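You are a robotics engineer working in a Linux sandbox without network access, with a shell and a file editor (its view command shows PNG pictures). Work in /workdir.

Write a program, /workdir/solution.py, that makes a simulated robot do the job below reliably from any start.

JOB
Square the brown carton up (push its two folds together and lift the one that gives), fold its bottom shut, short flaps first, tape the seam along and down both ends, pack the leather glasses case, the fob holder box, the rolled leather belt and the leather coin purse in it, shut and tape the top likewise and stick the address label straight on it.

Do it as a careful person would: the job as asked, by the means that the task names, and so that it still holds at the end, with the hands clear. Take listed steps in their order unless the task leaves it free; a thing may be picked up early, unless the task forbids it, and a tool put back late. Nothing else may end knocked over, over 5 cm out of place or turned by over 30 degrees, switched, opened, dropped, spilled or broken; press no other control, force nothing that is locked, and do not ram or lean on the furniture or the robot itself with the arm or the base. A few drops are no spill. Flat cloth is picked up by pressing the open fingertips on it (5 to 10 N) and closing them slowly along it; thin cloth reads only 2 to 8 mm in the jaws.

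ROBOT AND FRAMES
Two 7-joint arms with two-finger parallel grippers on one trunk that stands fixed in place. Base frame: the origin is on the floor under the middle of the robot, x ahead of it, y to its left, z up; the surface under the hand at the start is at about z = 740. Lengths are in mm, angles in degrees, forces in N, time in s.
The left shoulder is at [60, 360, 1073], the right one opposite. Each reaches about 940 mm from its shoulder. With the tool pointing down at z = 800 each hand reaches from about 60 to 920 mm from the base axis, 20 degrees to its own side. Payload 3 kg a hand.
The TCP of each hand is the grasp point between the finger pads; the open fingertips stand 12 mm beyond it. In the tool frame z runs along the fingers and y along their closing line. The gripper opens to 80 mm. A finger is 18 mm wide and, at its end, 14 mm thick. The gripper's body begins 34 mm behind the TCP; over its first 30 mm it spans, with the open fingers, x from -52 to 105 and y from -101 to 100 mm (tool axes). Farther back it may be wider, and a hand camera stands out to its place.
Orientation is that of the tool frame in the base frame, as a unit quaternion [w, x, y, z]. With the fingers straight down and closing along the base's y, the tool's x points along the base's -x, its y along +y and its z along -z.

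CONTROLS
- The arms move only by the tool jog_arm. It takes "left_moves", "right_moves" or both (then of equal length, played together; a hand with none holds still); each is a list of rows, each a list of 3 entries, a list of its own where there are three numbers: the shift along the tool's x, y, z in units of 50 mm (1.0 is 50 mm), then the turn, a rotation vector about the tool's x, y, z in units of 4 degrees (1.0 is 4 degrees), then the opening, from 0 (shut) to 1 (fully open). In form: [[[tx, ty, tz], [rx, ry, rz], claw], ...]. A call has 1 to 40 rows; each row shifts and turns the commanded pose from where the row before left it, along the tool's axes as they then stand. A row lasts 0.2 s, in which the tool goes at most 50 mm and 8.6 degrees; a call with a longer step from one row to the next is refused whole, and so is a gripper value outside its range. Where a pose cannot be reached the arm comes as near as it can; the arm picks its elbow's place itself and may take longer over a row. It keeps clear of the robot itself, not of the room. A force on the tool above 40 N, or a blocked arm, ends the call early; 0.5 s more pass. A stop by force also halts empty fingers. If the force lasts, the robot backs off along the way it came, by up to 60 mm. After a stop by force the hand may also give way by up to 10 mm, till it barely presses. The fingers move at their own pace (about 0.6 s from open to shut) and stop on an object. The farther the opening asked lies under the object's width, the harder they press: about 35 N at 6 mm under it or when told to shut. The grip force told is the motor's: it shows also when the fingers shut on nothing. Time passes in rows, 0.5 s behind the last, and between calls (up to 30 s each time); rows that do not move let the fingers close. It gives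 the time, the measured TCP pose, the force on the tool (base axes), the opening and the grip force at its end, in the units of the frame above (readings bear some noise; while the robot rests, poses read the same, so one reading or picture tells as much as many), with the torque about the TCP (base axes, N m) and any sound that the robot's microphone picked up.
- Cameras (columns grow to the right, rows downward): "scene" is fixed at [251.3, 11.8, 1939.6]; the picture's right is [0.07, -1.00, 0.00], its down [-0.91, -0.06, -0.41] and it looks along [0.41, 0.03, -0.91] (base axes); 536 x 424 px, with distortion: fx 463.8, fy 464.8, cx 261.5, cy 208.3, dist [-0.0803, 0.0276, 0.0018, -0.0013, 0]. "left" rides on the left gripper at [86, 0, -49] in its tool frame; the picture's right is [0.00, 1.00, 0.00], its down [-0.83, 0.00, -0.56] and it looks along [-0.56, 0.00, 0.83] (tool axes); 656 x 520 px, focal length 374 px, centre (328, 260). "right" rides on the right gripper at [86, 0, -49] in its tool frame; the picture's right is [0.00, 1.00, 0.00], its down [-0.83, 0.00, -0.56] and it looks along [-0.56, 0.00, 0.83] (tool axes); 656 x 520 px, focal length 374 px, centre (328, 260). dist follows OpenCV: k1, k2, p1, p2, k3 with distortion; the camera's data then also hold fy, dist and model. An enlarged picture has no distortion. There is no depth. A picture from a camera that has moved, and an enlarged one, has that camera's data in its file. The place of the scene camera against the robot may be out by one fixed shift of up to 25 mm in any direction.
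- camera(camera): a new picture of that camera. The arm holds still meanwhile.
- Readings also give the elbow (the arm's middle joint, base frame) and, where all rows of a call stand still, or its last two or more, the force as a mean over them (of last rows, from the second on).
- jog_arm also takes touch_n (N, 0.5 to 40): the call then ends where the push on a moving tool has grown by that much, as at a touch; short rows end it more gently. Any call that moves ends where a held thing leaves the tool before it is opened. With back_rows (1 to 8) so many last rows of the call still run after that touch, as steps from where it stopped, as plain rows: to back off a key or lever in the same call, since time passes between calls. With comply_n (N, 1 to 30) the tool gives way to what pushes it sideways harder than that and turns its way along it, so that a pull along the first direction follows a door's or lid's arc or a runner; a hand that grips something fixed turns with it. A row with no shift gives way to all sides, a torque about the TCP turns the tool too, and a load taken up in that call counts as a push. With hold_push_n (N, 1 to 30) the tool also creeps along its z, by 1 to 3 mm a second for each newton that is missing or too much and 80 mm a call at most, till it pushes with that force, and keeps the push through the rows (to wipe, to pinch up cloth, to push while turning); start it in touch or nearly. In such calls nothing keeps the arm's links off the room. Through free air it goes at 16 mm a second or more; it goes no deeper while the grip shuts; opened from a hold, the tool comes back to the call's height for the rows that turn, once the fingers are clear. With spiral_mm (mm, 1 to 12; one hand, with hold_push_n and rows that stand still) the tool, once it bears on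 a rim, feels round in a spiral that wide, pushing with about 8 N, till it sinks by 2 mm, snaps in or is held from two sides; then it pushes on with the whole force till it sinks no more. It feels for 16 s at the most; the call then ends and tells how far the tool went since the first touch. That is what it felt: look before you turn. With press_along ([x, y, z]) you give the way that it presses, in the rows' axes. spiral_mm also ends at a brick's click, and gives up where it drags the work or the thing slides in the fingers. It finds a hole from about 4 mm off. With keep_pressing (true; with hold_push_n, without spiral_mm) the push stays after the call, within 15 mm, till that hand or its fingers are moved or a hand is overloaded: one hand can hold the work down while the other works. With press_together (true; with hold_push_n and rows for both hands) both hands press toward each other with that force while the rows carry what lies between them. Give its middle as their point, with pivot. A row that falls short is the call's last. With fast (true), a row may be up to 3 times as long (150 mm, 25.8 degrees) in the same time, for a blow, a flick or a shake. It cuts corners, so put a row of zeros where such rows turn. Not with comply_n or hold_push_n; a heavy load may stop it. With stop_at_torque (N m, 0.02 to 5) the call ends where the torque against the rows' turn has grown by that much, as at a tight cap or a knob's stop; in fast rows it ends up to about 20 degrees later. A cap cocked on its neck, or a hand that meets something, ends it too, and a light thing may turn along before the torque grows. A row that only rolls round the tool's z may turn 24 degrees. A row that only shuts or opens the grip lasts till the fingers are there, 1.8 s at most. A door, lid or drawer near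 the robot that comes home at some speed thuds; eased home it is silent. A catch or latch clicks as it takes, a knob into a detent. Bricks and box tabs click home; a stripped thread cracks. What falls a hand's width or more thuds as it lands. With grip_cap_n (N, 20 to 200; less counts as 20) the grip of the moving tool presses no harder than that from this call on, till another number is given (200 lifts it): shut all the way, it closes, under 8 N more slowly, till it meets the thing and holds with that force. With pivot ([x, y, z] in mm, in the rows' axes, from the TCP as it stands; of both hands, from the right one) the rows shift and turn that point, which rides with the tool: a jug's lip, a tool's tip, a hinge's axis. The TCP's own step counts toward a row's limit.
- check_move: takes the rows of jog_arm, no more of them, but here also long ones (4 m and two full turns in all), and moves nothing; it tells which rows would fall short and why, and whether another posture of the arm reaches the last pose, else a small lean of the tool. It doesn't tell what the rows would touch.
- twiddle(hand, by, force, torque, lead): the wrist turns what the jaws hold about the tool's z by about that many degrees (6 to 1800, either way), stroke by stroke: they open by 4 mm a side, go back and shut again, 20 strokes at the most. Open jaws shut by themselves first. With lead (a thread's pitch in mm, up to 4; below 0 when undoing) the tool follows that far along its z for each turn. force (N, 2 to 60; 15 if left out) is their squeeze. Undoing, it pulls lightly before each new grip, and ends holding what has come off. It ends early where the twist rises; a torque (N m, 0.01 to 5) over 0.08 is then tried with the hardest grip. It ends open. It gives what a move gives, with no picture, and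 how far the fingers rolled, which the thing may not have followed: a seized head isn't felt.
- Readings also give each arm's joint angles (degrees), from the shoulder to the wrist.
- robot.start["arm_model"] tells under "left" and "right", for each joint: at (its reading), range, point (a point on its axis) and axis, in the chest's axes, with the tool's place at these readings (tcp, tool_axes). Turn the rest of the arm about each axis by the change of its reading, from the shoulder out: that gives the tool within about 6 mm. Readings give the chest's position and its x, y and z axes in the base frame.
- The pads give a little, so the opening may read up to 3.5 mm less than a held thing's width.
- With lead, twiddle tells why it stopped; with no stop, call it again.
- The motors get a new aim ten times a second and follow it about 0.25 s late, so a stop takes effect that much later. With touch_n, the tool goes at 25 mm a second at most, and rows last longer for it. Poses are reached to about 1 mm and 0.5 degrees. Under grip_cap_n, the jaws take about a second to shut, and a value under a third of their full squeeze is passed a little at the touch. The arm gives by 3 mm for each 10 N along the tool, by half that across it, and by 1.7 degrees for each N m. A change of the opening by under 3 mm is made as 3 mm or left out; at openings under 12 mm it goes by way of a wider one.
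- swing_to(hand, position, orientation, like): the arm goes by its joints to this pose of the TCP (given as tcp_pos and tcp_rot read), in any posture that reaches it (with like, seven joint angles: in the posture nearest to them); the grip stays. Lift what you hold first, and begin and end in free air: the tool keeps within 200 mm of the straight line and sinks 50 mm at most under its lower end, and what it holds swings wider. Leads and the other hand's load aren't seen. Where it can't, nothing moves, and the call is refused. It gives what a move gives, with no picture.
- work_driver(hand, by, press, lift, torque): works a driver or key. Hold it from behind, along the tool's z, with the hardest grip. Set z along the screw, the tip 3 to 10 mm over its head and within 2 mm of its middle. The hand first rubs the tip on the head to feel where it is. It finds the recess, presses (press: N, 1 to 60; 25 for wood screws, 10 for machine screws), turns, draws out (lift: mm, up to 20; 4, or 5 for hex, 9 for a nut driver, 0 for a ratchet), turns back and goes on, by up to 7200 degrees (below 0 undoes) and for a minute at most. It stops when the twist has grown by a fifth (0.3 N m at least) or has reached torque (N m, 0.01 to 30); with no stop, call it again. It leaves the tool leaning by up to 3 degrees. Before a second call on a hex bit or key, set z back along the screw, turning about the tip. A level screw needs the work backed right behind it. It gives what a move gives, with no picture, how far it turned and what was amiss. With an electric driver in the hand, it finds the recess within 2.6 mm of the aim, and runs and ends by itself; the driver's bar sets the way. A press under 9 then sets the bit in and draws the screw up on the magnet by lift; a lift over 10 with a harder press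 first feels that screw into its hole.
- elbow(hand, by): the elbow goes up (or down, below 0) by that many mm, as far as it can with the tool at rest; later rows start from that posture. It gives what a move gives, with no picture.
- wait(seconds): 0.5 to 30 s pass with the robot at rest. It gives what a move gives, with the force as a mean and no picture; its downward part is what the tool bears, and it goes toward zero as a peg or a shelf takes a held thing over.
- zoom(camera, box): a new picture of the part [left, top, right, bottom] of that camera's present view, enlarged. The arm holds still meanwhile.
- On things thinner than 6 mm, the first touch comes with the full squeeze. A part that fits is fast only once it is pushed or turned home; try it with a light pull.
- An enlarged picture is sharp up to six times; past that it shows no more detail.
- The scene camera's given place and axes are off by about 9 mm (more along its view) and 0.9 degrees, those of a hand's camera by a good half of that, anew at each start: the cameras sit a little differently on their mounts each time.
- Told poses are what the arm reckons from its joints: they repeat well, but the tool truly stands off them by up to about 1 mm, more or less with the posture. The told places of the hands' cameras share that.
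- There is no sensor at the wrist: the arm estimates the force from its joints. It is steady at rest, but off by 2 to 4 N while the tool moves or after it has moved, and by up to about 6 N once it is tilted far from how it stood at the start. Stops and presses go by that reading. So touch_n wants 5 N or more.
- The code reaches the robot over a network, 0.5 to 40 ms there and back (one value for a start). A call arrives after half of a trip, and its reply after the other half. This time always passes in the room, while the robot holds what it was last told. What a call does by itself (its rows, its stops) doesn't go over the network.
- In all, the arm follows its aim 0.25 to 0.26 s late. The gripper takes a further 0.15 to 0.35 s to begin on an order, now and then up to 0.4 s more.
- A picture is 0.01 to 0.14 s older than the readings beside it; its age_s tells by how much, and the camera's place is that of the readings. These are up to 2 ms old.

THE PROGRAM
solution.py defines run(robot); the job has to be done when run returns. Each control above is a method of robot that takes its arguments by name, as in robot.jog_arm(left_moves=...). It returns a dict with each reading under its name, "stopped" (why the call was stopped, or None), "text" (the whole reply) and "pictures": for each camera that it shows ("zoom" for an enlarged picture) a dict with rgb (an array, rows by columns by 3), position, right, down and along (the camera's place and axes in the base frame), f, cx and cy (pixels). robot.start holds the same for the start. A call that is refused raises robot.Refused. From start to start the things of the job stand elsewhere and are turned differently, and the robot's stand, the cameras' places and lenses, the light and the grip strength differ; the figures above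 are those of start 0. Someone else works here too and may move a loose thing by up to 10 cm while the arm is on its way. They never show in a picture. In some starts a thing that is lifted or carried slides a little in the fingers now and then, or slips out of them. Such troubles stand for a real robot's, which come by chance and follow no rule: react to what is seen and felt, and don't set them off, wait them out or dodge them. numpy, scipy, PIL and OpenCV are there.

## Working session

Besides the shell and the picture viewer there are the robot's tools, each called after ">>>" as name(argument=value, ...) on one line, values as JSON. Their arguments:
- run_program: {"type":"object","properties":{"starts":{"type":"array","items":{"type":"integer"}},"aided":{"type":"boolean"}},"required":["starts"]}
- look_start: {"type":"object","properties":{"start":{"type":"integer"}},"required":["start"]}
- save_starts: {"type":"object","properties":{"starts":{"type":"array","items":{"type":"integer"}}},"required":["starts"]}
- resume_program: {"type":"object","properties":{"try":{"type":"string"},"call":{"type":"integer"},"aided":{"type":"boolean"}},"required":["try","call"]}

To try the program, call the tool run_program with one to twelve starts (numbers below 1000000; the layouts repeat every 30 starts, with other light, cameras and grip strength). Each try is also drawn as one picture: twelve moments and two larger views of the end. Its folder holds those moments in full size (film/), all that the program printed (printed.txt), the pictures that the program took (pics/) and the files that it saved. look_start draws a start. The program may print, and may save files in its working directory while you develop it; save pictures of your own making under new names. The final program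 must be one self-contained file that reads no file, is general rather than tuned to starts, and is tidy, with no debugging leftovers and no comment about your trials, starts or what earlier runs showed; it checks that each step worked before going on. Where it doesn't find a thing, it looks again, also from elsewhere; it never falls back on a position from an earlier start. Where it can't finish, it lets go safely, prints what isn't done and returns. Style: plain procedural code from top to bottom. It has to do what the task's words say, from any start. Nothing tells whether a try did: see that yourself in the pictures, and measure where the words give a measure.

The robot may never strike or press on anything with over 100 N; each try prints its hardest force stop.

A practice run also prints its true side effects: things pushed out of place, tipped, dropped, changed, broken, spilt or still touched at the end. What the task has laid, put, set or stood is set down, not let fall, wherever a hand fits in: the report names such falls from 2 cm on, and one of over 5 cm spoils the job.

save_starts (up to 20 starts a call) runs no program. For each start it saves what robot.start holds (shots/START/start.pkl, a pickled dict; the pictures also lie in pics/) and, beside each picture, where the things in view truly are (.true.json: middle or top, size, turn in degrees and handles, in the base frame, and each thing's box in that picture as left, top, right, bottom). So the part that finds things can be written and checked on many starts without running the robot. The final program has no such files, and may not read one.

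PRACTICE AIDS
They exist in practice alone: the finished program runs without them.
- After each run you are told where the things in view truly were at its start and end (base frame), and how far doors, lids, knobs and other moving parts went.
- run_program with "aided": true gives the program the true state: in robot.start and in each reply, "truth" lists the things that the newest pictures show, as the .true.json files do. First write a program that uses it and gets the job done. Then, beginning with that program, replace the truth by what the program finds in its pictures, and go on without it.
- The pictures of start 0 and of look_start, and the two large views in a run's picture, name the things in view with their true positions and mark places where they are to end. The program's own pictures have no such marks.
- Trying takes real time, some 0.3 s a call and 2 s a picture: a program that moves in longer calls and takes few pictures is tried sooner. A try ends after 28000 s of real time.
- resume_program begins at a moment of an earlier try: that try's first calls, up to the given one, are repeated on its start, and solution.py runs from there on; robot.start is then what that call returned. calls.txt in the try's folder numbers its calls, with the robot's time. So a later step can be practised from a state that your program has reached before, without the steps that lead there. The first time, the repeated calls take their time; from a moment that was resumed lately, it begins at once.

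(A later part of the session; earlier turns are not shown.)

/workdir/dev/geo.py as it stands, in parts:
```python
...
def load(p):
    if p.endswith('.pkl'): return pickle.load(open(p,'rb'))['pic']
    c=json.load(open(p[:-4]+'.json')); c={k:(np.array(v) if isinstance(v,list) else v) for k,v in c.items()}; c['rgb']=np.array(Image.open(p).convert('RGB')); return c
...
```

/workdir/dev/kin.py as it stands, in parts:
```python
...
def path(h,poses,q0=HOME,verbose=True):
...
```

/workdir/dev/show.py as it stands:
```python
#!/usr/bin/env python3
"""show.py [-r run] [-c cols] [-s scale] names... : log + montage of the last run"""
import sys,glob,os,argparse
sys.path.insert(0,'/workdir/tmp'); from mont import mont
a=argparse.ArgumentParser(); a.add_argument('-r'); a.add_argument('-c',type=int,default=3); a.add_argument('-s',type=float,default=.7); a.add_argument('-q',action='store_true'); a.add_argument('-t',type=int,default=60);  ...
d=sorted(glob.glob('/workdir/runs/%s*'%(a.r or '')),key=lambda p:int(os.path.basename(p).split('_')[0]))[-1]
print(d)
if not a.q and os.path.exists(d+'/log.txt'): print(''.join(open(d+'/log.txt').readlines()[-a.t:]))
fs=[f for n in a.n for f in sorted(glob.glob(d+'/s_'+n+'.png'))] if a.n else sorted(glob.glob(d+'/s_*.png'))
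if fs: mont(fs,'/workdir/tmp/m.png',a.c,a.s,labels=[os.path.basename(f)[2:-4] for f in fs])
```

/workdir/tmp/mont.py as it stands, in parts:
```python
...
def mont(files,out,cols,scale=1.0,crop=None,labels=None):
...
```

```bash
cd /workdir; tail -n +1 dev/e4.py dev/e4b.py dev/e5.py dev/e9.py dev/e9b.py dev/e10.py dev/e11.py dev/e12.py dev/e13.py; echo ------ 014; sed -n '/^def main/,$p' runs/014_start27/solution.py; echo ---- 028; sed -n '/^def run/,$p' runs/028_start27/solution.py
```

```text
==> dev/e4.py <==
def stand_pose(c,yaw,al,psi,back,lam=20,b0=50):
    ey=rot(Z,yaw)@-X; ex=np.cross(ey,Z)
    h=140*np.sin(np.radians(al))+3.5
    beta=np.interp(psi,[0,30,90],[b0,b0-22,0])
    F=V(c[0],c[1],740)+ex*(118-back)+ey*(100-140*np.cos(np.radians(al))-75)
    Q=rot(ey,psi)
    H=F+Q@(-166*ex+(h+1.75)*Z)
    f=rot(ey,psi+beta)@ex; n=np.cross(f,ey)
    z=f*np.cos(np.radians(lam))+ey*np.sin(np.radians(lam))
    return H-f*53,frame(z,n),H-70*ex,f
def run(robot):
    begin(robot)
    peek('0')
    t=S.truth['brown carton']; c=V(*t['centre']); yaw=t['yaw']; al=180-S.truth['back wall']['now']
    p,R,e,f=stand_pose(c,yaw,al,0,0)
    n=R[:,1]; pin=e+f*15+n*8
    move(left=[(S.cmd[L][0]+Z*100,None),((550,400,1000),None)],right=[(S.cmd[R_][0]+Z*120,None),((560,-250,1000),DOWN,.8)])
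    move(right=[((560,-200,1000),rot(Z,-90)@DOWN),(pin-R[:,2]*60,R),(pin,R)],tag='in'); peek('1')
    go(R_,p,R,.4,step=8,tag='c'); grip(R_,0,hold=2,tag='g'); peek('2')
    for ps in ([10,20,30],[45,60],[75,90]):
        move(right=[stand_pose(c,yaw,al,a,a*1.6)[:2] for a in ps],step=20,tag='s%d'%ps[-1]); peek('3_%d'%ps[-1])
    grip(R_,.5,hold=2); shift(R_,[0,-30,80]); shift(R_,[-100,-200,0]); peek('4')
    for n in S.seen:
        if 'wall' in n or 'carton' in n: log(S.truth[n])

==> dev/e4b.py <==
def stand_pose(c,yaw,al,psi,back,lam=20,b0=50):
    ey=rot(Z,yaw)@-X; ex=np.cross(ey,Z)
    h=140*np.sin(np.radians(al))+3.5
    beta=np.interp(psi,[0,30,90],[b0,b0-22,0])
    F=V(c[0],c[1],740)+ex*(118-back)+ey*(100-140*np.cos(np.radians(al))-75)
    Q=rot(ey,psi)
    H=F+Q@(-166*ex+(h+1.75)*Z)
    f=rot(ey,psi+beta)@ex; n=np.cross(f,ey)
    z=f*np.cos(np.radians(lam))+ey*np.sin(np.radians(lam))
    return H-f*53,frame(z,n),H-70*ex,f
def run(robot):
    begin(robot)
    c=V(657,-18,742); yaw=-83; al=34; S.grip[R_]=0
    def at(a,up,b=0):
        p,R,_,f=stand_pose(c,yaw,al,a,a*1.9)
        ey=rot(Z,yaw)@-X; Q=rot(ey,b); H=p+f*53
        return H+Q@(p-H)+Z*up+Y*100,Q@R
    move(right=[at(30,20)],step=20)
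    move(right=[at(45,15),at(60,30)],step=20,tag='s60'); peek('1')
    move(right=[at(75,35),at(90,40)],step=20,tag='s90',hold=3); peek('2')
    move(right=[at(90,30,5)],step=20,tag='s105',hold=3); peek('3')
    move(right=[at(90,0,5)],step=10,tag='dn',hold=3); peek('4')
    grip(R_,.5,hold=2); shift(R_,[10,-20,60]); shift(R_,[-50,-250,0]); peek('5')
    for n in S.seen:
        if 'wall' in n or 'carton' in n: log(S.truth[n])

==> dev/e5.py <==
def standing():
    t=S.truth['brown carton']; al=180-S.truth['back wall']['now']
    w=S.truth['back wall']; C=V(*w['pivot']); u=unit(V(*w['centre'])-C)  # roughly C->D
    ey=rot(Z,t['yaw'])@-X
    if ey@u<0: ey=-ey
    ex=np.cross(ey,Z)
    A=V(*t['centre'])+ey*100+ex*1.75
    C=A-ey*(200+140*cosd(al))+ex*140*sind(al)
    b=-ey*cosd(al/2)+ex*sind(al/2)
    return (A+C)/2,np.degrees(np.arctan2(b[0],-b[1])),al
def notch(M,k,al,off=0,T=10,w=0):
    b=rot(Z,k)@-Y; ey=rot(Z,k-al/2)@Y; ex=np.cross(ey,Z)
    d=-ey*(200+140*cosd(al))+ex*140*sind(al)
    pen=-2
    out=[]
    for s in (1,-1):
        z=s*b*cosd(T)-Z*sind(T); R=frame(z,np.cross(z,Z))
        if R[2,0]<0: R=frame(z,-np.cross(z,Z))
        tip=V(M[0],M[1],875)-s*d/2+s*b*(pen-off)
        out.append((tip-R@V(9,0,12),R,0))
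    return out
def cycle(top,wait=0):
    M,k,al=standing(); nm='%d_%d'%(top,wait)
    l,r=notch(M,k,al,20)
    move(left=l,right=r); l,r=notch(M,k,al,0); move(left=l,right=r,step=10)
    M1=V(690,20,0)
    als=np.arange(al,top,6)[1:].tolist()+[top]
    ws=[notch(M+(M1-M)*min(1,(a-al)/30),k*max(0,1-(a-al)/30),a) for a in als]
    move(left=[w[0] for w in ws],right=[w[1] for w in ws],step=4,tag='top',hold=3); peek(nm+'a')
    for i in range(wait//30): call('wait',seconds=30)
    als=np.arange(top,top*.42,-6)
    ws=[notch(M1,0,a) for a in als]
    move(left=[w[0] for w in ws],right=[w[1] for w in ws],step=6)
    move(left=(S.cmd[L][0]+[0,15,0],None),right=(S.cmd[R_][0]-[0,15,0],None),step=6)
    peek(nm+'b')
def main():
    move(left=(S.cmd[L][0]+[0,50,0],None,0),right=(S.cmd[R_][0]-[0,50,0],None,0)) if 0 else None
    move(left=(S.cmd[L][0]+[0,60,0],None),right=(S.cmd[R_][0]-[0,60,0],None)); move(left=(None,None,0),right=(None,None,0))
    peek('0')
    for a in ((80,60),(100,0),(120,0),(140,0),(155,0)): cycle(*a)

==> dev/e9.py <==
def box_truth():
    t=S.truth['brown carton']; w=S.truth['back wall']
    a,b=V(*t['centre']),V(*w['centre']); s=rot(Z,t['yaw'])@X
    if s[0]<0: s=-s
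    M=(a+b)/2; return V(M[0],M[1],0),s,np.cross(Z,s)
def main():
    peek('0')
    swing(R_,(640,-230,1060),rot(Z,60)@DOWN,[10,10,1,115,0,50,-40]); swing(L,(520,300,1060),rot(Z,-90)@DOWN,[0,0,1,130,0,50,-90])
    M,s,w=box_truth(); log(M,s)
    def short(e,u,h,lean=0):
        R=rot(w,-e*lean)@frame(-Z,-e*s)
        return M+e*s*(100-u)+Z*(903+h)-R@V(0,47,12),R,1
    def both(u,h,lean=0): return dict(left=short(-1,u,h,0),right=short(1,u,h,lean))
    move(**both(-22,110,15)); move(**both(-22,60,15),tag='start')
    for u,h,le in ((-5,56,15),(12,30,10),(26,3,0),(31,-10,0)): move(**both(u,h,le),step=6,tag='f')
    snap('scene'); state()
    move(**both(26,30),step=10); move(**both(10,90))
    H=907
    def long(e,u,h,lean=30,ds=0):
        z=-Z*cosd(lean)-e*w*sind(lean); R=frame(z,e*s)
        return M+e*w*(70-u)+s*ds+Z*(H+h)-R@V(0,0,12),R,0
    def arc(a,r): return r*sind(a)-12*cosd(a),r*cosd(a)+8*sind(a)
    Rh=frame(-Z,s); hold=lambda h:(M+w*32+Z*(H+h+12),Rh,1)
    move(right=(S.cmd[R_][0]-w*120+Z*20,None)); peek('1')
    move(left=hold(90),right=long(-1,-60,110,ds=30)); move(left=hold(55),right=long(-1,-35,62,ds=30),step=15,tag='pre')
    move(left=hold(-14),step=5,tag='hold',hold=2); snap('scene'); state()
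    for a,r in ((0,63),(15,60),(30,56),(42,52)):
        move(right=long(-1,*arc(a,r),ds=30),step=4,tag='f%d'%a,hold=2); snap('scene'); state()
    peek('2')
    move(left=hold(0),step=5)
    for a,r in ((70,46),(92,42)):
        move(right=long(-1,*arc(a,r),ds=30),step=4,tag='f%d'%a,hold=2); snap('scene'); state()
    move(right=long(-1,42,0,ds=30),step=4,tag='press',hold=2)
    move(left=hold(95),step=15); move(left=[long(1,-45,110,ds=-20),long(1,-30,62,ds=-20)],tag='start')
    for a,r in ((0,62),(30,54),(50,50),(70,46),(92,42)):
        move(left=long(1,*arc(a,r),ds=-20),step=4,tag='g%d'%a,hold=2); snap('scene'); state()
    move(left=long(1,42,0,ds=-20),step=4,tag='press',hold=2)
    peek('3')
    move(left=long(1,20,50,ds=-20),right=long(-1,20,50,ds=30),step=8); move(left=long(1,-60,120),right=long(-1,-60,120)); peek('4')

==> dev/e9b.py <==
def box_truth():
    t=S.truth['brown carton']; w=S.truth['back wall']
    a,b=V(*t['centre']),V(*w['centre']); s=rot(Z,t['yaw'])@X
    if s[0]<0: s=-s
    M=(a+b)/2; return V(M[0],M[1],0),s,np.cross(Z,s)
def main():
    peek('0')
    M,s,w=box_truth(); log(M,s)
    H=907
    def long(e,u,h,lean=30,ds=0):
        z=-Z*cosd(lean)-e*w*sind(lean); R=frame(z,e*s)
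        return M+e*w*(70-u)+s*ds+Z*(H+h)-R@V(0,0,12),R,0
    def arc(a,r): return r*sind(a)-12*cosd(a),r*cosd(a)+8*sind(a)
    Rh=frame(-Z,s); hold=lambda h:(M+w*32+Z*(H+h+12),Rh,1)
    move(right=long(-1,*arc(48,50),ds=30),step=4,tag='f',hold=2)
    move(left=hold(95),step=15); snap('scene'); state()
    move(left=long(1,-45,110,ds=-20))
    for a,r in ((70,46),(92,42)):
        move(right=long(-1,*arc(a,r),ds=30),step=4,tag='f%d'%a,hold=2); snap('scene'); state()
    move(right=long(-1,42,0,ds=30),step=4,tag='press',hold=2)
    move(left=[long(1,-30,62,ds=-20)],tag='start')
    for a,r in ((0,62),(30,54),(50,50),(70,46),(92,42)):
        move(left=long(1,*arc(a,r),ds=-20),step=4,tag='g%d'%a,hold=2); snap('scene'); state()
    move(left=long(1,42,0,ds=-20),step=4,tag='press',hold=2)
    peek('3')
    move(left=long(1,20,50,ds=-20),right=long(-1,20,50,ds=30),step=8); move(left=long(1,-60,120),right=long(-1,-60,120)); peek('4')

==> dev/e10.py <==
def main():
    peek('0',rad=330)
    M,s,w=box_truth(); log(M,s)
    t=S.truth['red tape gun']; G=rot(Z,t['yaw']); c=V(*t['centre'])
    GR=frame((sind(25),0,-cosd(25)),-Y); p,R=c+G@V(-38,-18,0),G@GR
    move(left=(V(560,250,1050),DOWN,.8),right=(V(640,-260,1020),rot(Z,90)@DOWN,.6))
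    swing(R_,p-R[:,2]*150,R,[10,10,1,115,0,50,-170])
    Rh=frame(-Z,w); hold=lambda h:(M-s*70+Z*(911+h+12),Rh,.8)
    move(left=hold(70),right=(p-R[:,2]*60,R)); move(left=hold(0),right=(p,R),step=8,tag='at')
    move(left=hold(-4),step=8,tag='hold',hold=2)
    grip(R_,0,hold=3,tag='grip'); snap('right','g0'); gun_fit('0')
    shift(R_,[0,0,60],step=10,hold=3,tag='lift'); snap('right','g1'); gun_fit('1'); peek('1',rad=330)
    shift(R_,[0,-30,190]); 
    go(R_,*gun_pose(M+s*150-w*120+Z*900,-s,0),tag='up',hold=3); snap('right','g2'); gun_fit('2'); joints()
    go(R_,*gun_pose(M+s*140+Z*861,-s,0),tag='front',hold=3);  snap('right'); gun_fit('3'); joints(); peek('2',rad=330)

==> dev/e11.py <==
def main():
    peek('0',rad=330); snap('right'); gun_fit()
    M,s,w=box_truth(); T=911
    shift(L,[0,0,-3],tag='l',hold=2)
    def at(a,z,th): return gun_pose(M+s*a+Z*z,-s,th)
    go(R_,*at(100,T-50,0),tag='touch',touch_n=5,step=4)
    a=(S.cmd[R_][0]-at(0,T-50,0)[0])@s; log('a',a)
    snap('right'); gun_fit(); tapes()
    go(R_,*at(110,T-50,0),tag='press',hold=3,step=3)
    go(R_,*at(110,T-5,0),tag='up',hold=2,step=4); snap('left','1l'); tapes()
    move(right=[at(103.5+8*cosd(b),T+8*sind(b),0) for b in (0,30,60,90)],tag='corner',step=3,hold=2); snap('left','2l'); tapes()
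    go(R_,*at(60,T+7,-5),tag='top',hold=2,step=4); snap('left','3l'); tapes(); peek('3')
    move(left=[(S.cmd[L][0]+Z*50,None),(S.cmd[L][0]+Z*70+w*200,None)],step=15); peek('4'); tapes()
    go(R_,*at(-20,T+7,-25),tag='top',hold=2,step=4); peek('5'); tapes(); snap('right'); gun_fit()

==> dev/e12.py <==
def main():
    peek('0',rad=330); snap('right'); gun_fit()
    M,s,w=box_truth(); T=911
    def at(a,z,th): return gun_pose(M+s*a+Z*z,-s,th)
    R=frame(-Z*cosd(30)-w*sind(30),s); P=lambda h:(M+w*50+s*30+Z*(T+h+4.5)-R@V(0,0,12),R,1)
    move(left=[P(60),P(10)]); move(left=P(-5),step=4,tag='l',hold=2)
    go(R_,*at(-100,T+7,-35),tag='top',hold=2,step=5); joints()
    S.strict=False
    move(right=[at(-103.5-8*sind(b),T+8*cosd(b),-35-b/9) for b in (0,30,60,90)],tag='corner',step=3,hold=2); joints()
    for z in (20,40,55):
        go(R_,*at(-111.5,T-z,-45),tag='down',hold=2,step=4); joints()
    peek('1')
    for th in (-38,-30,-22):
        go(R_,*at(-113,T-55,th),tag='tw%d'%th,hold=2,step=4,turn=2); joints()
    peek('2')
    go(R_,*at(-150,T-55,-22),tag='off',hold=2,step=4); peek('3')
    go(R_,*at(-170,T+30,-22),tag='off',hold=2,step=8); peek('4')

==> dev/e13.py <==
def main():
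    peek('0',rad=330); snap('right'); gun_fit()
    M,s,w=box_truth(); T=911
    def at(a,z,th): return gun_pose(M+s*a+Z*z,-s,th)
    move(left=[(S.cmd[L][0]+Z*60,None),(V(600,350,1000),DOWN)],step=25)
    go(R_,*gun_pose(V(700,-200,900),-X,0),tag='back'); joints()
    c=V(740,-250,769); p,R=c+S.GP,S.GR
    go(R_,p+Z*200,R); joints(); go(R_,p+Z*15,R); go(R_,p,R,step=5,hold=2,tag='dn'); grip(R_,.6,hold=2); go(R_,p-R[:,2]*120); 
    swing(R_,V(640,-260,1050),rot(Z,150)@DOWN,[10,10,1,115,0,50,-140])
    go(R_,*view(M+s*230+Z*1000,M+s*100+Z*880,-s),1); snap('right','far'); 
    move(right=(V(600,-300,1050),rot(Z,90)@DOWN))
    go(L,*view(M-s*230+Z*1000,M-s*100+Z*880,s),1); snap('left','near'); 
    go(L,V(560,350,1050),DOWN); peek('1',rad=330)
------ 014
---- 028
def run(robot):
    begin(robot)
    try: main()
    except Stop: pass
def box_truth():
    t=S.truth['brown carton']; w=S.truth['back wall']
    a,b=V(*t['centre']),V(*w['centre']); s=rot(Z,t['yaw'])@X
    if s[0]<0: s=-s
    M=(a+b)/2; return V(M[0],M[1],0),s,np.cross(Z,s)
def main():
    peek('0')
    M,s,w=box_truth()
    move(left=(S.cmd[L][0]+[0,80,170],None),right=(S.cmd[R_][0]+[0,-80,170],None))
    move(left=((560,380,1050),DOWN,1),right=((600,-250,1050),DOWN,.8))
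    R=frame(-Z,w); p=M-w*75+Z*958
    move(right=[(p+Z*60-w*5,R),(p,R)]); grip(R_,0,hold=2,tag='pinch')
    M1=V(670,10,0); s1=rot(Z,-30)@X; w1=np.cross(Z,s1)
    move(right=[(p+Z*2,R),(M1-w1*72+Z*960,frame(-Z,w1)),(M1-w1*72+Z*958,None)],step=10,turn=4,tag='yaw')
    grip(R_,.6,hold=2); shift(R_,[0,0,70]); shift(R_,[0,-150,0]); peek('1')
    M,s,w=box_truth(); log(M,s)
    H=903
    def short(e,u,h,lean=0):
        R=rot(w,-e*lean)@frame(-Z,w*0+s*SG[e])
        if R[:,2]@s*e<0 and lean: R=rot(w,e*lean)@frame(-Z,s*SG[e])
        inner=-e*np.sign(R[:,1]@s)
        return M+e*s*(100-u)+Z*(H+h)-R@V(0,inner*47,12),R,1
    SG={1:1,-1:-1}
    def both(u,h,lean=0): return dict(left=short(-1,u,h,0),right=short(1,u,h,lean))
    move(**both(-22,110,15)); joints(); move(**both(-22,60,15),tag='start')
    for u,h,le in ((-5,56,15),(12,30,10),(26,3,0)): move(**both(u,h,le),step=6,tag='f'); 
    peek('2')
    move(**both(31,-15),step=5,tag='f');peek('3a'); move(**both(32,-24),step=5,tag='f'); peek('3')
    move(**both(26,30),step=10); move(**both(10,90)); 
    move(left=(S.cmd[L][0]+[0,200,0],None),right=(S.cmd[R_][0]+[-50,-200,0],None)); peek('4')
```

```bash
cd /workdir; tail -n +1 dev/e14.py dev/e15.py dev/e17.py; python3 - <<'E'
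import json,glob
j=json.load(open(glob.glob('/workdir/shots/27/pics/*scene*.true.json')[0]))
for t in j['things'][15:]: print(t)
E
```

```text
==> dev/e14.py <==
def fp(e,M,s,z,roll,lean,gap):
    w=np.cross(Z,s); zt=-e*w
    R=rot(s,e*lean)@rot(w,roll)@frame(zt,np.cross(zt,-Z))
    tip=M+Z*z+e*w*(73.5+gap+9*sind(lean))
    return tip-R@V(0,0,12),R,1
def main():
    swing(R_,V(640,-260,1050),rot(Z,150)@DOWN,[10,10,1,115,0,50,-140])
    peek('0',rad=330)
    M,s,w=box_truth(); T=911
    go(R_,M+s*105+Z*945,frame(-Z,-w),1); snap('right','far'); 
    move(right=(V(600,-300,1050),rot(Z,90)@DOWN))
    move(left=[(V(560,300,1050),DOWN,1),(M-s*130+Z*960,frame(-Z,w),1)]); snap('left','near'); 
    go(L,V(600,350,1050),DOWN)
    def both(z,roll,lean,gap,M=M,s=s): return dict(left=fp(1,M,s,z,roll,lean,gap),right=fp(-1,M,s,z,roll,lean,gap))
    b=both(950,0,22,70)
    swing(L,*b['left'][:2],[-3,55,15,80,52,75,-130]); swing(R_,*b['right'][:2],[1,36,19,115,105,43,-150])
    move(**both(852,0,22,25),tag='pre'); move(**both(852,0,22,-5),step=4,tag='sq',hold=2); peek('1',rad=330)
    M1=V(670,0,0); s1=rot(Z,-10)@X
    move(**both(930,0,0,-5,M1,s1),step=15,turn=4,tag='up'); peek('2',rad=330)
    for a in (60,120,180): move(**both(930,a,0,-5,M1,s1),turn=6,tag='r%d'%a)
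    peek('3',rad=330); joints()
    move(**both(860,180,22,-5,M1,s1),step=15,turn=4,tag='dn'); snap('scene'); state()
    move(**both(800,180,22,-5,M1,s1),step=8,tag='dn',hold=2); peek('4',rad=330)
    move(**both(800,180,22,25,M1,s1),step=6); move(**both(950,180,22,70,M1,s1)); peek('5',rad=330)

==> dev/e15.py <==
def fp(e,M,s,z,roll,lean,gap):
    w=np.cross(Z,s); zt=-e*w
    R=rot(s,e*lean)@rot(w,roll)@frame(zt,np.cross(zt,-Z))
    tip=M+Z*z+e*w*(73.5+gap+9*sind(lean))
    return tip-R@V(0,0,12),R,1
def main():
    peek('0',rad=330)
    M,s,w=box_truth(); T=911
    def both(z,roll,lean,gap,M=M,s=s): return dict(left=fp(1,M,s,z,roll,lean,gap),right=fp(-1,M,s,z,roll,lean,gap))
    def st(): snap('scene'); state()
    g=-9
    move(**both(852,0,22,g),step=4,tag='sq',hold=2); st()
    M1=V(670,0,0); s1=rot(Z,-10)@X
    move(**both(890,0,22,g),step=10,tag='up'); st()
    move(**both(930,0,22,g,M1,s1),step=10,turn=3,tag='up'); st()
    move(**both(930,0,11,g,M1,s1),step=10,turn=2,tag='ln'); st()
    move(**both(930,0,0,g,M1,s1),step=10,turn=2,tag='ln'); st()
    move(left=[fp(1,M1,s1,930,a,0,g) for a in (60,120,180)],right=[fp(-1,M1,s1,930,a,0,g) for a in (60,120,180)],turn=6,tag='r'); st()
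    move(**both(930,180,11,g,M1,s1),step=10,turn=2,tag='ln'); st()
    move(**both(930,180,22,g,M1,s1),step=10,turn=2,tag='ln'); st()
    move(**both(830,180,22,g,M1,s1),step=10,tag='dn'); st()
    move(**both(798,180,22,g,M1,s1),step=5,tag='dn',hold=2); st()
    move(**both(798,180,22,25,M1,s1),step=6); move(**both(950,180,22,70,M1,s1)); peek('5',rad=330)

==> dev/e17.py <==
def main():
    peek('0',(700,120,800),330)
    M,s,w=box_truth(); log(M,s)
    swing(R_,V(600,-280,1020),rot(Z,80)@DOWN,[10,5,1,120,0,50,-70]); swing(L,V(600,300,1020),rot(Z,-100)@DOWN,[0,0,1,125,0,50,-100])
    def long(e,u,h,lean=30,ds=0):
        z=-Z*cosd(lean)-e*w*sind(lean); R=frame(z,e*s)
        return M+e*w*(70-u)+s*ds+Z*(840+h)-R@V(0,0,12),R,0
    def both(u,h,le=20): return dict(left=long(1,u,h,le,-20),right=long(-1,u,h,le,20))
    move(**both(18,110)); move(**both(18,55),step=10,tag='in')
    for a in (0,30,60,90,110,125):
        r=np.interp(a,[0,90,125],[55,48,42]); move(**both(-r*sind(a)+9*cosd(a),r*cosd(a)+4*sind(a)),step=6,tag='sp%d'%a)
    peek('1')
    move(**both(-40,30),step=10); move(**both(-40,130)); move(right=(V(600,-280,1020),DOWN),left=(V(620,300,1000),DOWN,1)); peek('2',(700,120,800),330)
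    M,s,w=box_truth()
    t=S.truth['leather glasses case']; c=V(*t['centre']); a=rot(Z,t['yaw'])@X
    R=frame(-Z,np.cross(Z,a))
    if R[1,0]<0: R=frame(-Z,-np.cross(Z,a))
    p=V(c[0],c[1],776-10+12)
    go(L,p+Z*80,R,.9); go(L,p,step=15,tag='at'); grip(L,0,hold=2,tag='g'); shift(L,[0,0,200],step=20,tag='up'); snap('left','3'); log(S.truth['leather glasses case'])
    R=frame(-Z,w); p=M+s*8+Z*800
    go(L,p+Z*180,R); go(L,p+Z*90); S.strict=False
    for h in (60,40,25,15,5):
        go(L,p+Z*h,step=5,tag='dn%d'%h,hold=2); snap('scene'); state()
    snap('left','4'); log(S.truth['leather glasses case'])
    grip(L,.8,hold=2); go(L,p+Z*180,step=15); snap('left','5'); log(S.truth['leather glasses case']); go(L,V(620,300,1000)); peek('6')
{'name': 'order board', 'centre': [730.0, 335.0, 743.0], 'size': [200.0, 290.0, 6.0], 'yaw': -90.0, 'tilt': 0, 'foot_top_z': [740.0, 746.0], 'box': [94, 138, 187, 257]}
```

View /workdir/start0/pics/000_scene.png

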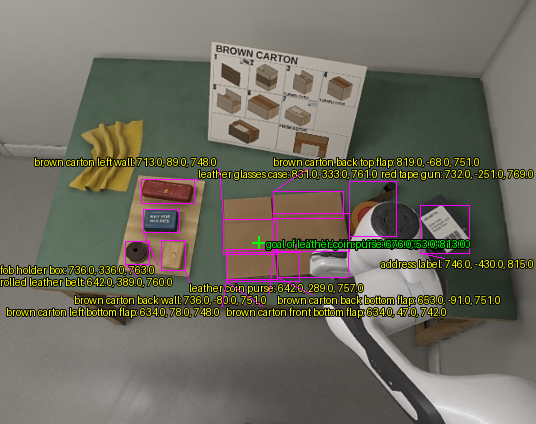

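```bash
cd /workdir; sed -n '/^def zoomat/,$p' runs/014_start27/solution.py | tail -n 50; cat runs/014_start27/log.txt | head -40; ls runs; ls runs/045_start27 runs/045_start27/* | head -60
```

```text
def zoomat(h,P,name,w):
    pic=snap(h); u=np.clip(project(pic,P)[0],[w+1,w+1],[655-w,519-w]); return snap(h,name,[int(u[0]-w),int(u[1]-w*.79),int(u[0]+w),int(u[1]+w*.79)])
def tip_pose(side,p,tilt):
    R=rot(X,-side*tilt)@rot(Z,-side*90)@DOWN
    return V(*p)-R@V(-9,0,12.5),R
def run(robot):
    begin(robot)
    move(left=(V(600,300,950),rot(Z,-90)@DOWN,0),right=(V(600,-200,950),rot(Z,90)@DOWN,0))
    peek('0')
    x,y=S.truth['brown carton']['centre'][:2]; x-=15; A=y+100
    a=tip_pose(1,(x,A+12,742.5),8); b=tip_pose(-1,(x,A-352,749),8)
    move(left=(a[0]+[0,0,30],a[1]),right=(b[0]+[0,0,30],b[1])); move(left=a,right=b,step=10)
    def both(al,d):
        Ay=A-np.interp(al,[10,60],[0,130]); t=np.interp(al,[50,78],[8,28]); r=np.radians(al)
        return tip_pose(1,(x,Ay-d,742.5),t),tip_pose(-1,(x,Ay-200-140*np.cos(r)+d,744.1+140*np.sin(r)),8)
    l,r=both(2,8); move(left=l,right=r,step=3,tag='sq')
    for seg in ([(3,8),(5,8),(8,7),(12,5)],[(16,4),(20,3),(25,2),(30,2)],[(35,2),(40,1),(45,1),(50,1)],[(55,1),(60,1),(65,1),(70,1)],[(74,1),(78,1)]):
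        w=[both(*q) for q in seg]
        move(left=[q[0] for q in w],right=[q[1] for q in w],step=3 if seg[0][0]<10 else 6,turn=2,tag='a%d'%seg[-1][0]); state()
    peek('1')
    shift(R_,[0,-60,0],step=5); state()
    call('wait',seconds=3); state()
    move(left=(S.cmd[L][0]+[0,15,60],None),step=10); shift(L,[0,60,100]); peek('2')
  ## 3 0 @665,91,742 y-91.0 t0 bw=178
6 sq l (651 201 753) e(1 7 -0|1) F(1 14 0) o0
6 sq r (651 -159 760) e(1 -8 -0|1) F(2 -13 2) o0
7 a12 l (651 196 753) e(1 5 -0|0) F(3 10 1) o0
7 a12 r (650 -161 784) e(0 -5 -0|0) F(4 -9 -0) o0
  ## 7  @664,86,742 y-90.0 t0 bw=169
8 a30 l (649 150 753) e(-1 2 -1|0) F(2 6 -0) o0
8 a30 r (650 -193 825) e(-0 -2 -0|0) F(2 -5 1) o0
  ## 8  @663,39,742 y-90.0 t0 bw=150
9 a50 l (650 98 753) e(-0 1 -1|0) F(2 5 -1) o0
9 a50 r (650 -213 863) e(-0 -0 1|0) F(3 -1 1) o0
  ## 9  @663,-14,742 y-90.0 t0 bw=129
10 a70 l (650 74 754) e(0 1 4|0) F(0 3 8) o0
10 a70 r (650 -196 888) e(-0 1 1|0) F(2 -1 -0) o0
  ## 10  @664,-39,745 y-90.0 t1 bw=107
11 a78 l (650 75 755) e(0 1 5|0) F(-2 4 11) o0
11 a78 r (650 -177 893) e(-0 1 1|0) F(2 -3 1) o0
  ## 11  @664,-39,746 y-90.0 t2 bw=99
  ## 12 1 @664,-39,746 y-90.0 t2 bw=99
  ## 13  @660,-38,747 y-88.0 t3 bw=140
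  ## 14  @660,-38,747 y-88.0 t3 bw=140
  ## 17 2 @657,-18,742 y-83.0 t0 bw=146
003_start27
004_start27
005_start27
006_start27
007_start27
008_start27
009_start27
010_start27
011_start27
012_start27
013_start27
014_start27
015_start27
016_start27
017_start27
018_start27
019_start27
020_start27
021_start27
022_start27
023_start27
024_start27
025_start27
026_start27
027_start27
028_start27
029_start27
030_start27
031_start27
032_start27
033_start27
034_start27
035_start27
036_start27
037_start27
038_start27
039_start27
040_start27
041_start27
042_start27
043_start27
044_start27
045_start27
runs/045_start27/calls.txt
runs/045_start27/film.png
runs/045_start27/log.txt
runs/045_start27/printed.txt
runs/045_start27/s_0.pkl
runs/045_start27/s_0.png
runs/045_start27/s_1.pkl
runs/045_start27/s_1.png
runs/045_start27/s_2.pkl
runs/045_start27/s_2.png
runs/045_start27/s_3.pkl
runs/045_start27/s_3.png
runs/045_start27/s_4_0.pkl
runs/045_start27/s_4_0.png
runs/045_start27/s_4_1.pkl
runs/045_start27/s_4_1.png
runs/045_start27/s_4_2.pkl
runs/045_start27/s_4_2.png
runs/045_start27/s_4_3.pkl
runs/045_start27/s_4_3.png
runs/045_start27/s_5.pkl
runs/045_start27/s_5.png
runs/045_start27/solution.py

runs/045_start27:
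calls.txt
film
film.png
log.txt
pics
printed.txt
s_0.pkl
s_0.png
s_1.pkl
s_1.png
s_2.pkl
s_2.png
s_3.pkl
s_3.png
s_4_0.pkl
s_4_0.png
s_4_1.pkl
s_4_1.png
s_4_2.pkl
s_4_2.png
s_4_3.pkl
s_4_3.png
s_5.pkl
s_5.png
solution.py

runs/045_start27/film:
00_391s.png
01_391s.png
02_394s.png
03_394s.png
04_394s.png
05_394s.png
06_418s.png
07_418s.png
```

```bash
cd /workdir; python3 - <<'E'
import json,glob,numpy as np
for s in range(30):
    T={}
    for f in glob.glob('/workdir/shots/%d/pics/*.true.json'%s):
        for t in json.load(open(f))['things']: T[t['name']]=t
    def g(n):
        t=T.get(n)
        return '(%4d %4d %4d)'%(t['centre'][0],t['centre'][1],t['yaw']) if t else '(     -        )'
    print('%2d'%s,*[g(n) for n in('brown carton','red tape gun','address label','order board','leather glasses case','fob holder box','rolled leather belt','leather coin purse')],[n for n in T if not n.startswith(('brown','red tape','address','order','leather','fob','rolled','label'))])
E
```

```text
 0 (     -        ) ( 732 -251    1) ( 746 -430  -55) (     -        ) ( 831  333  -95) ( 736  336  -88) ( 642  389  118) ( 642  289   -4) []
 1 ( 688   81  -68) ( 732 -253    2) ( 783 -413 -104) ( 738  329  -84) ( 832  339  -87) ( 738  329  -80) ( 638  369  126) ( 651  270    4) []
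 2 ( 706  116  -86) ( 730 -269    7) ( 809 -433  -95) ( 730  346  -91) ( 825  345  -94) ( 730  346  -87) ( 636  398  119) ( 637  298   -3) []
 3 ( 689   90  -87) ( 739 -256   -5) ( 771 -415 -105) ( 732  326  -93) ( 827  321  -96) ( 732  326  -89) ( 639  380  117) ( 637  280   -5) []
 4 ( 712   93  -81) ( 725 -253    3) ( 773 -411 -112) (     -        ) ( 825  335  -93) ( 730  335  -86) ( 635  385  120) ( 638  285   -2) []
 5 ( 736   91  -99) ( 707 -242   -3) ( 808 -418  -68) (     -        ) ( 825  335  -93) ( 730  335  -86) ( 635  385  120) ( 638  285   -2) []
 6 ( 710   84 -113) ( 728 -249   -1) ( 788 -418 -120) ( 740  345  -91) ( 835  342  -94) ( 740  345  -87) ( 646  397  119) ( 647  297   -3) []
 7 (     -        ) ( 732 -248   -2) ( 775 -399  -99) (     -        ) ( 829  329  -89) ( 734  322  -82) ( 636  365  124) ( 646  265    2) []
 8 ( 746   74 -105) ( 729 -243   -5) ( 732 -425  -78) ( 718  310  -89) ( 813  312  -92) ( 718  310  -85) ( 623  359  121) ( 627  259   -1) []
 9 ( 715   66 -105) ( 739 -262    3) ( 791 -431  -99) (     -        ) ( 836  332  -88) ( 742  323  -81) ( 642  364  125) ( 655  265    3) []
10 ( 686   79  -73) ( 715 -243   -5) ( 734 -407  -94) ( 736  343  -88) ( 831  347  -91) ( 736  343  -84) ( 639  390  122) ( 647  290    0) []
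11 ( 745   54  -86) ( 740 -249    0) ( 796 -412 -104) ( 730  335  -90) ( 825  335  -93) ( 730  335  -86) ( 635  385  120) ( 638  285   -2) []
12 ( 700   85  -75) ( 717 -247   -1) ( 757 -415  -84) ( 727  327  -88) ( 822  331  -91) ( 727  327  -84) ( 630  373  122) ( 637  273    0) []
13 (     -        ) ( 741 -277   -1) ( 773 -423 -100) (     -        ) ( 807  315  -91) ( 712  312  -84) ( 616  360  122) ( 622  260    0) []
14 ( 700   99 -110) ( 718 -246   -2) ( 791 -421  -87) ( 736  329  -91) ( 831  327  -94) ( 736  329  -87) ( 642  382  119) ( 643  282   -3) []
15 ( 692   87  -82) ( 720 -244   -4) ( 800 -422 -111) ( 734  336  -90) ( 829  335  -93) ( 734  336  -86) ( 639  386  120) ( 641  286   -2) []
16 ( 707   90 -110) (     -        ) ( 745 -397 -115) ( 730  335  -90) ( 825  335  -93) ( 730  335  -86) ( 635  385  120) ( 638  285   -2) []
17 ( 730  102 -107) ( 740 -250    0) ( 753 -390  -95) ( 730  347  -89) ( 825  349  -92) ( 730  347  -85) ( 634  395  121) ( 639  295   -1) []
18 ( 676   76  -97) ( 714 -246    7) ( 790 -430  -71) ( 734  325  -82) ( 828  339  -85) ( 734  325  -78) ( 633  361  128) ( 650  263    6) []
19 ( 728   50 -124) (     -        ) ( 797 -409  -80) ( 739  346  -90) ( 834  346  -93) ( 739  346  -86) ( 644  395  120) ( 647  295   -2) []
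20 ( 708   79  -83) ( 715 -258    3) ( 755 -413 -112) ( 726  321  -92) ( 820  317  -95) ( 726  321  -88) ( 632  374  118) ( 632  274   -4) []
21 ( 706   65  -80) ( 725 -246    4) ( 740 -457  -64) ( 731  341  -90) ( 826  341  -93) ( 731  341  -86) ( 636  390  120) ( 639  290   -2) []
22 ( 676   96  -91) ( 740 -250    0) ( 772 -407  -75) ( 736  332  -90) ( 831  332  -93) ( 736  332  -86) ( 641  383  120) ( 644  282   -2) []
23 (     -        ) ( 731 -255   12) ( 809 -441  -82) (     -        ) ( 824  335  -87) ( 729  325  -80) ( 630  365  126) ( 643  266    4) []
24 ( 714   42  -91) ( 713 -261   -2) ( 784 -415 -109) (     -        ) ( 832  328  -91) ( 737  325  -84) ( 641  372  122) ( 647  273    0) []
25 ( 720   72 -106) ( 744 -246   -6) ( 765 -412 -111) ( 743  324  -84) ( 837  335  -87) ( 743  324  -80) ( 643  364  126) ( 657  265    4) []
26 ( 751   62  -97) ( 740 -250    0) ( 772 -394  -88) ( 735  332  -93) ( 830  328  -96) ( 735  332  -89) ( 642  386  117) ( 641  286   -5) []
27 ( 730   90  -90) ( 740 -249    0) ( 774 -405  -90) ( 730  335  -90) ( 825  335  -93) ( 730  335  -86) ( 635  385  120) ( 638  285   -2) []
28 ( 730   90  -90) ( 740 -249    0) ( 774 -405  -90) ( 730  335  -90) ( 825  335  -93) ( 730  335  -86) ( 635  385  120) ( 638  285   -2) []
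29 ( 730   90  -90) ( 740 -249    0) ( 774 -405  -90) ( 730  335  -90) ( 825  335  -93) ( 730  335  -86) ( 635  385  120) ( 638  285   -2) []
```

```bash
cd /workdir; ls runs/003_start27 runs/004_start27 runs/004_start27/pics runs/003_start27/pics; ls tmp | head -80
```

```text
runs/003_start27:
calls.txt
film
film.png
pics
printed.txt
solution.py

runs/003_start27/pics:
000_left.json
000_left.png
000_right.json
000_right.png
000_scene.json
000_scene.png
002_right.json
002_right.png
003_zoom.json
003_zoom.png
004_zoom.json
004_zoom.png
005_zoom.json
005_zoom.png
006_zoom.json
006_zoom.png
007_zoom.json
007_zoom.png
010_right.json
010_right.png
012_right.json
012_right.png
014_right.json
014_right.png

runs/004_start27:
calls.txt
film
film.png
pics
printed.txt
solution.py

runs/004_start27/pics:
000_left.json
000_left.png
000_right.json
000_right.png
000_scene.json
000_scene.png
002_right.json
002_right.png
003_zoom.json
003_zoom.png
004_zoom.json
004_zoom.png
005_zoom.json
005_zoom.png
006_zoom.json
006_zoom.png
007_zoom.json
007_zoom.png
010_right.json
010_right.png
012_right.json
012_right.png
014_right.json
014_right.png
015_zoom.json
015_zoom.png
k1.py
k2.py
k3.py
m.png
m1.png
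m2.png
mont.py
```

```bash
cd /workdir; cat tmp/mont.py; python3 - <<'E'
import sys; sys.path.insert(0,'tmp')
from mont import mont
mont(['runs/004_start27/pics/%s.png'%n for n in('002_right','003_zoom','004_zoom','005_zoom','006_zoom','007_zoom')],'tmp/m.png',3,.8)
E
```

```text
import sys
from PIL import Image, ImageDraw
def mont(files,out,cols,scale=1.0,crop=None,labels=None):
    ims=[Image.open(f).convert('RGB') if isinstance(f,str) else f for f in files]
    if crop: ims=[i.crop(crop) for i in ims]
    ims=[i.resize((int(i.width*scale),int(i.height*scale)),Image.LANCZOS) for i in ims]
    w=max(i.width for i in ims);h=max(i.height for i in ims)
    rows=(len(ims)+cols-1)//cols
    M=Image.new('RGB',(w*cols,h*rows))
    d=ImageDraw.Draw(M)
    for k,i in enumerate(ims):
        M.paste(i,((k%cols)*w,(k//cols)*h))
        l=labels[k] if labels else (files[k][-28:] if isinstance(files[k],str) else str(k))
        d.text(((k%cols)*w+3,(k//cols)*h+3),l,fill=(255,255,0))
    M.save(out)
if __name__=='__main__':
    mont(sys.argv[4:],sys.argv[1],int(sys.argv[2]),float(sys.argv[3]))
```

View /workdir/tmp/m.png

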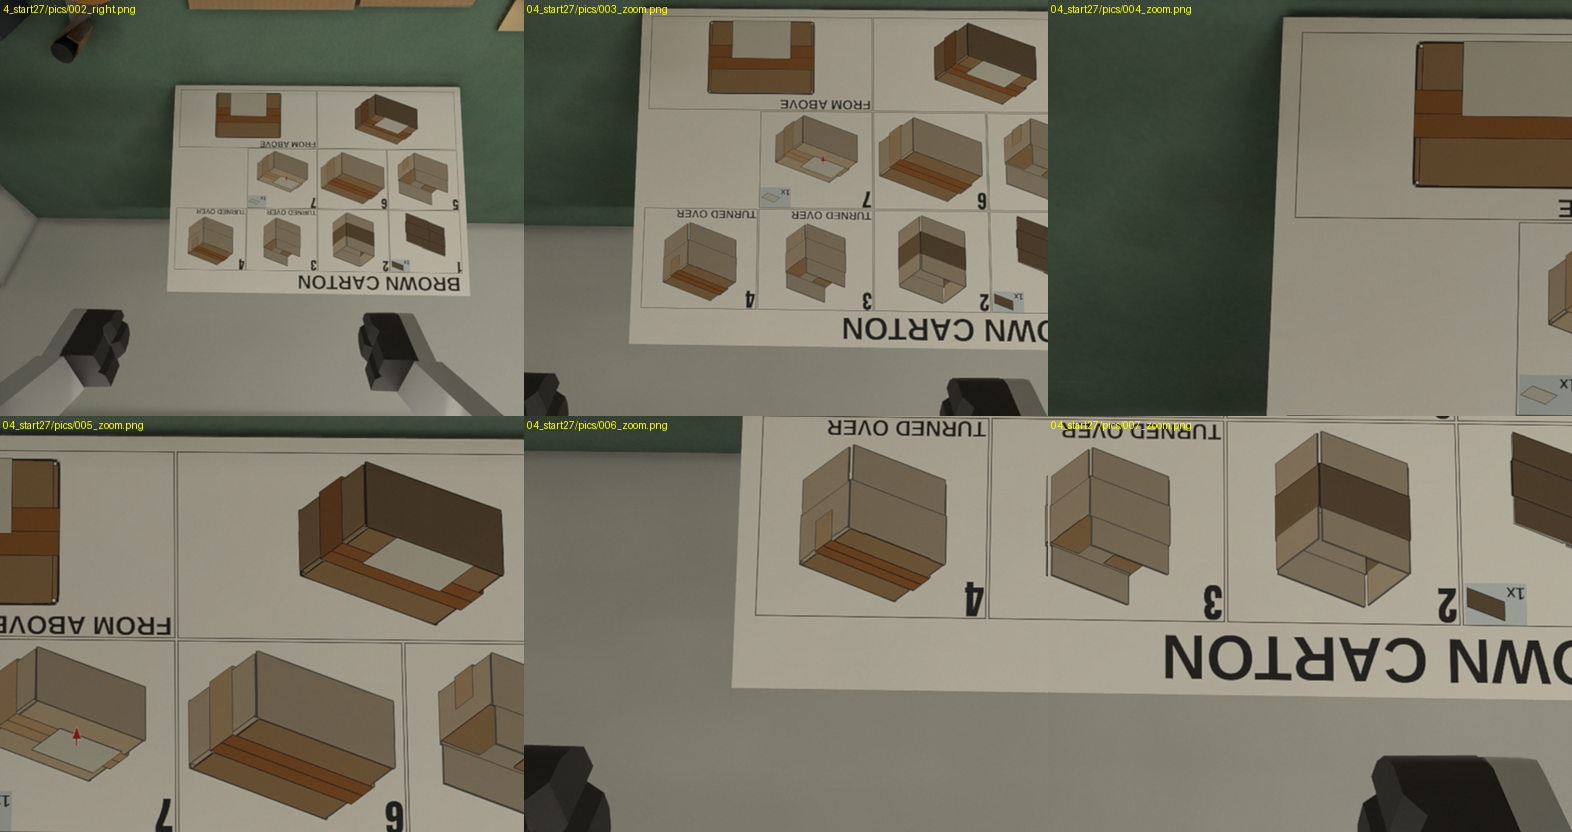

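```bash
cd /workdir; cat runs/045_start27/log.txt; python3 dev/show.py -q -c 3 -s .6 1 2 3 4_0 4_1 4_3
```

```text
  ## 2 0 @702,84,859 y158.0 t90 bbf=89 bw=90 fbf=88 lbf=89 rbf=89
[ 0. -1.  0.]
4 swing r [ 14.  31. -26. 134. -30. -33. -61.] 
6 at r (725 -405 824) e(-1 0 0|0) F(0 2 0) o36
  lab at {'centre': [774.0, -405.0, 815.0], 'size': [76.0, 114.0, 0.0], 'yaw': -90.0, 'tilt': 0, 'foot_top_z': [814.0, 816.0]} [0.1 1.5 0.3] 36.1
8 g r (725 -405 834) e(-1 0 10|2) F(-5 4 17) o4
  lab g {'centre': [777.0, -405.0, 824.0], 'size': [76.0, 114.0, 0.0], 'yaw': -90.0, 'tilt': 0, 'foot_top_z': [815.0, 833.0]} [-5.1  3.6 17.3] 4.0
10 peel r (718 -405 840) e(3 0 6|1) F(6 2 9) o1
  lab 0 {'centre': [764.0, -405.0, 838.0], 'size': [76.0, 114.0, 0.0], 'yaw': -90.0, 'tilt': 38, 'foot_top_z': [815.0, 860.0]} [5.7 2.2 8.7] 1.3
12 peel r (695 -405 852) e(-0 0 -1|0) F(0 0 2) o0
  lab 1 {'centre': [747.0, -405.0, 833.0], 'size': [76.0, 114.0, 0.0], 'yaw': -90.0, 'tilt': 13, 'foot_top_z': [815.0, 851.0]} [0.  0.3 1.8] 0.2
14 peel r (666 -405 884) e(0 0 0|0) F(1 1 1) o0
  lab 2 {'centre': [712.0, -405.0, 848.0], 'size': [76.0, 114.0, 0.0], 'yaw': -90.0, 'tilt': 36, 'foot_top_z': [815.0, 882.0]} [1.  1.4 1.2] 0.2
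16 peel r (625 -405 923) e(-0 0 -0|0) F(2 0 -1) o0
  lab 3 {'centre': [660.0, -405.0, 876.0], 'size': [76.0, 114.0, 0.0], 'yaw': -90.0, 'tilt': 55, 'foot_top_z': [831.0, 922.0]} [ 1.6  0.2 -0.7] 0.2
  ## 18 5 @702,84,859 y158.0 t90 bw=90 fbf=88 rbf=89
  q [-15   4  16 126  -1  51   2] [ 18  20 -30 144 -30 -31 -65]
/workdir/runs/045_start27
```

View /workdir/tmp/m.png

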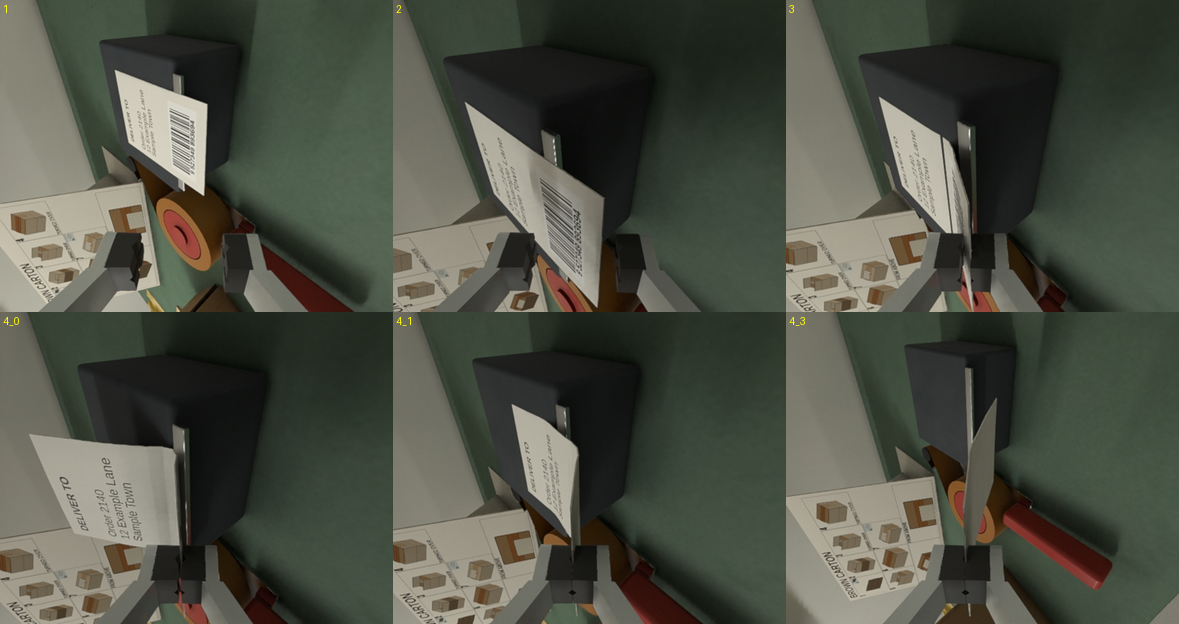

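```bash
cd /workdir; cat > tmp/ov.py <<'E'
import pickle,numpy as np,cv2
def project(pic,P):
    d=np.atleast_2d(P)-pic['position']; z=d@np.array(pic['along'])
    return np.column_stack([pic['cx']+pic['f']*(d@np.array(pic['right']))/z,pic['cy']+pic['f']*(d@np.array(pic['down']))/z])
E
python3 - <<'E'
import sys; sys.path.insert(0,'tmp')
from ov import *
ims=[]
for n in ('1','2','4_3'):
    d=pickle.load(open('runs/045_start27/s_%s.pkl'%n,'rb')); pic=d['pic']
    im=np.asarray(pic['rgb'],np.uint8).copy()
    im=(255*(im/255.)**.6).astype(np.uint8)
    im=cv2.resize(im,None,fx=3,fy=3,interpolation=cv2.INTER_CUBIC)
    def ln(a,b,c):
        u=project(pic,[a,b])*3+1; cv2.line(im,tuple(u[0].astype(int)),tuple(u[1].astype(int)),c,1)
    ln((717,-443,815),(717,-367,815),(255,0,0)); ln((717,-443,815),(831,-443,815),(255,0,0))
    ln((741,-465,814),(741,-345,814),(0,255,0)); ln((741,-465,814),(859,-465,814),(0,255,0));ln((741,-465,814),(741,-465,740),(0,255,0))
    ims.append(im[150:1300,550:1250])
cv2.imwrite('tmp/m.png',np.hstack(ims)[:,:,::-1][::1,::1])
E
python3 -c "
from PIL import Image
i=Image.open('/workdir/tmp/m.png'); i.resize((i.width*2//3,i.height*2//3),Image.LANCZOS).save('/workdir/tmp/m.png')"
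```

```text
(no output)
```

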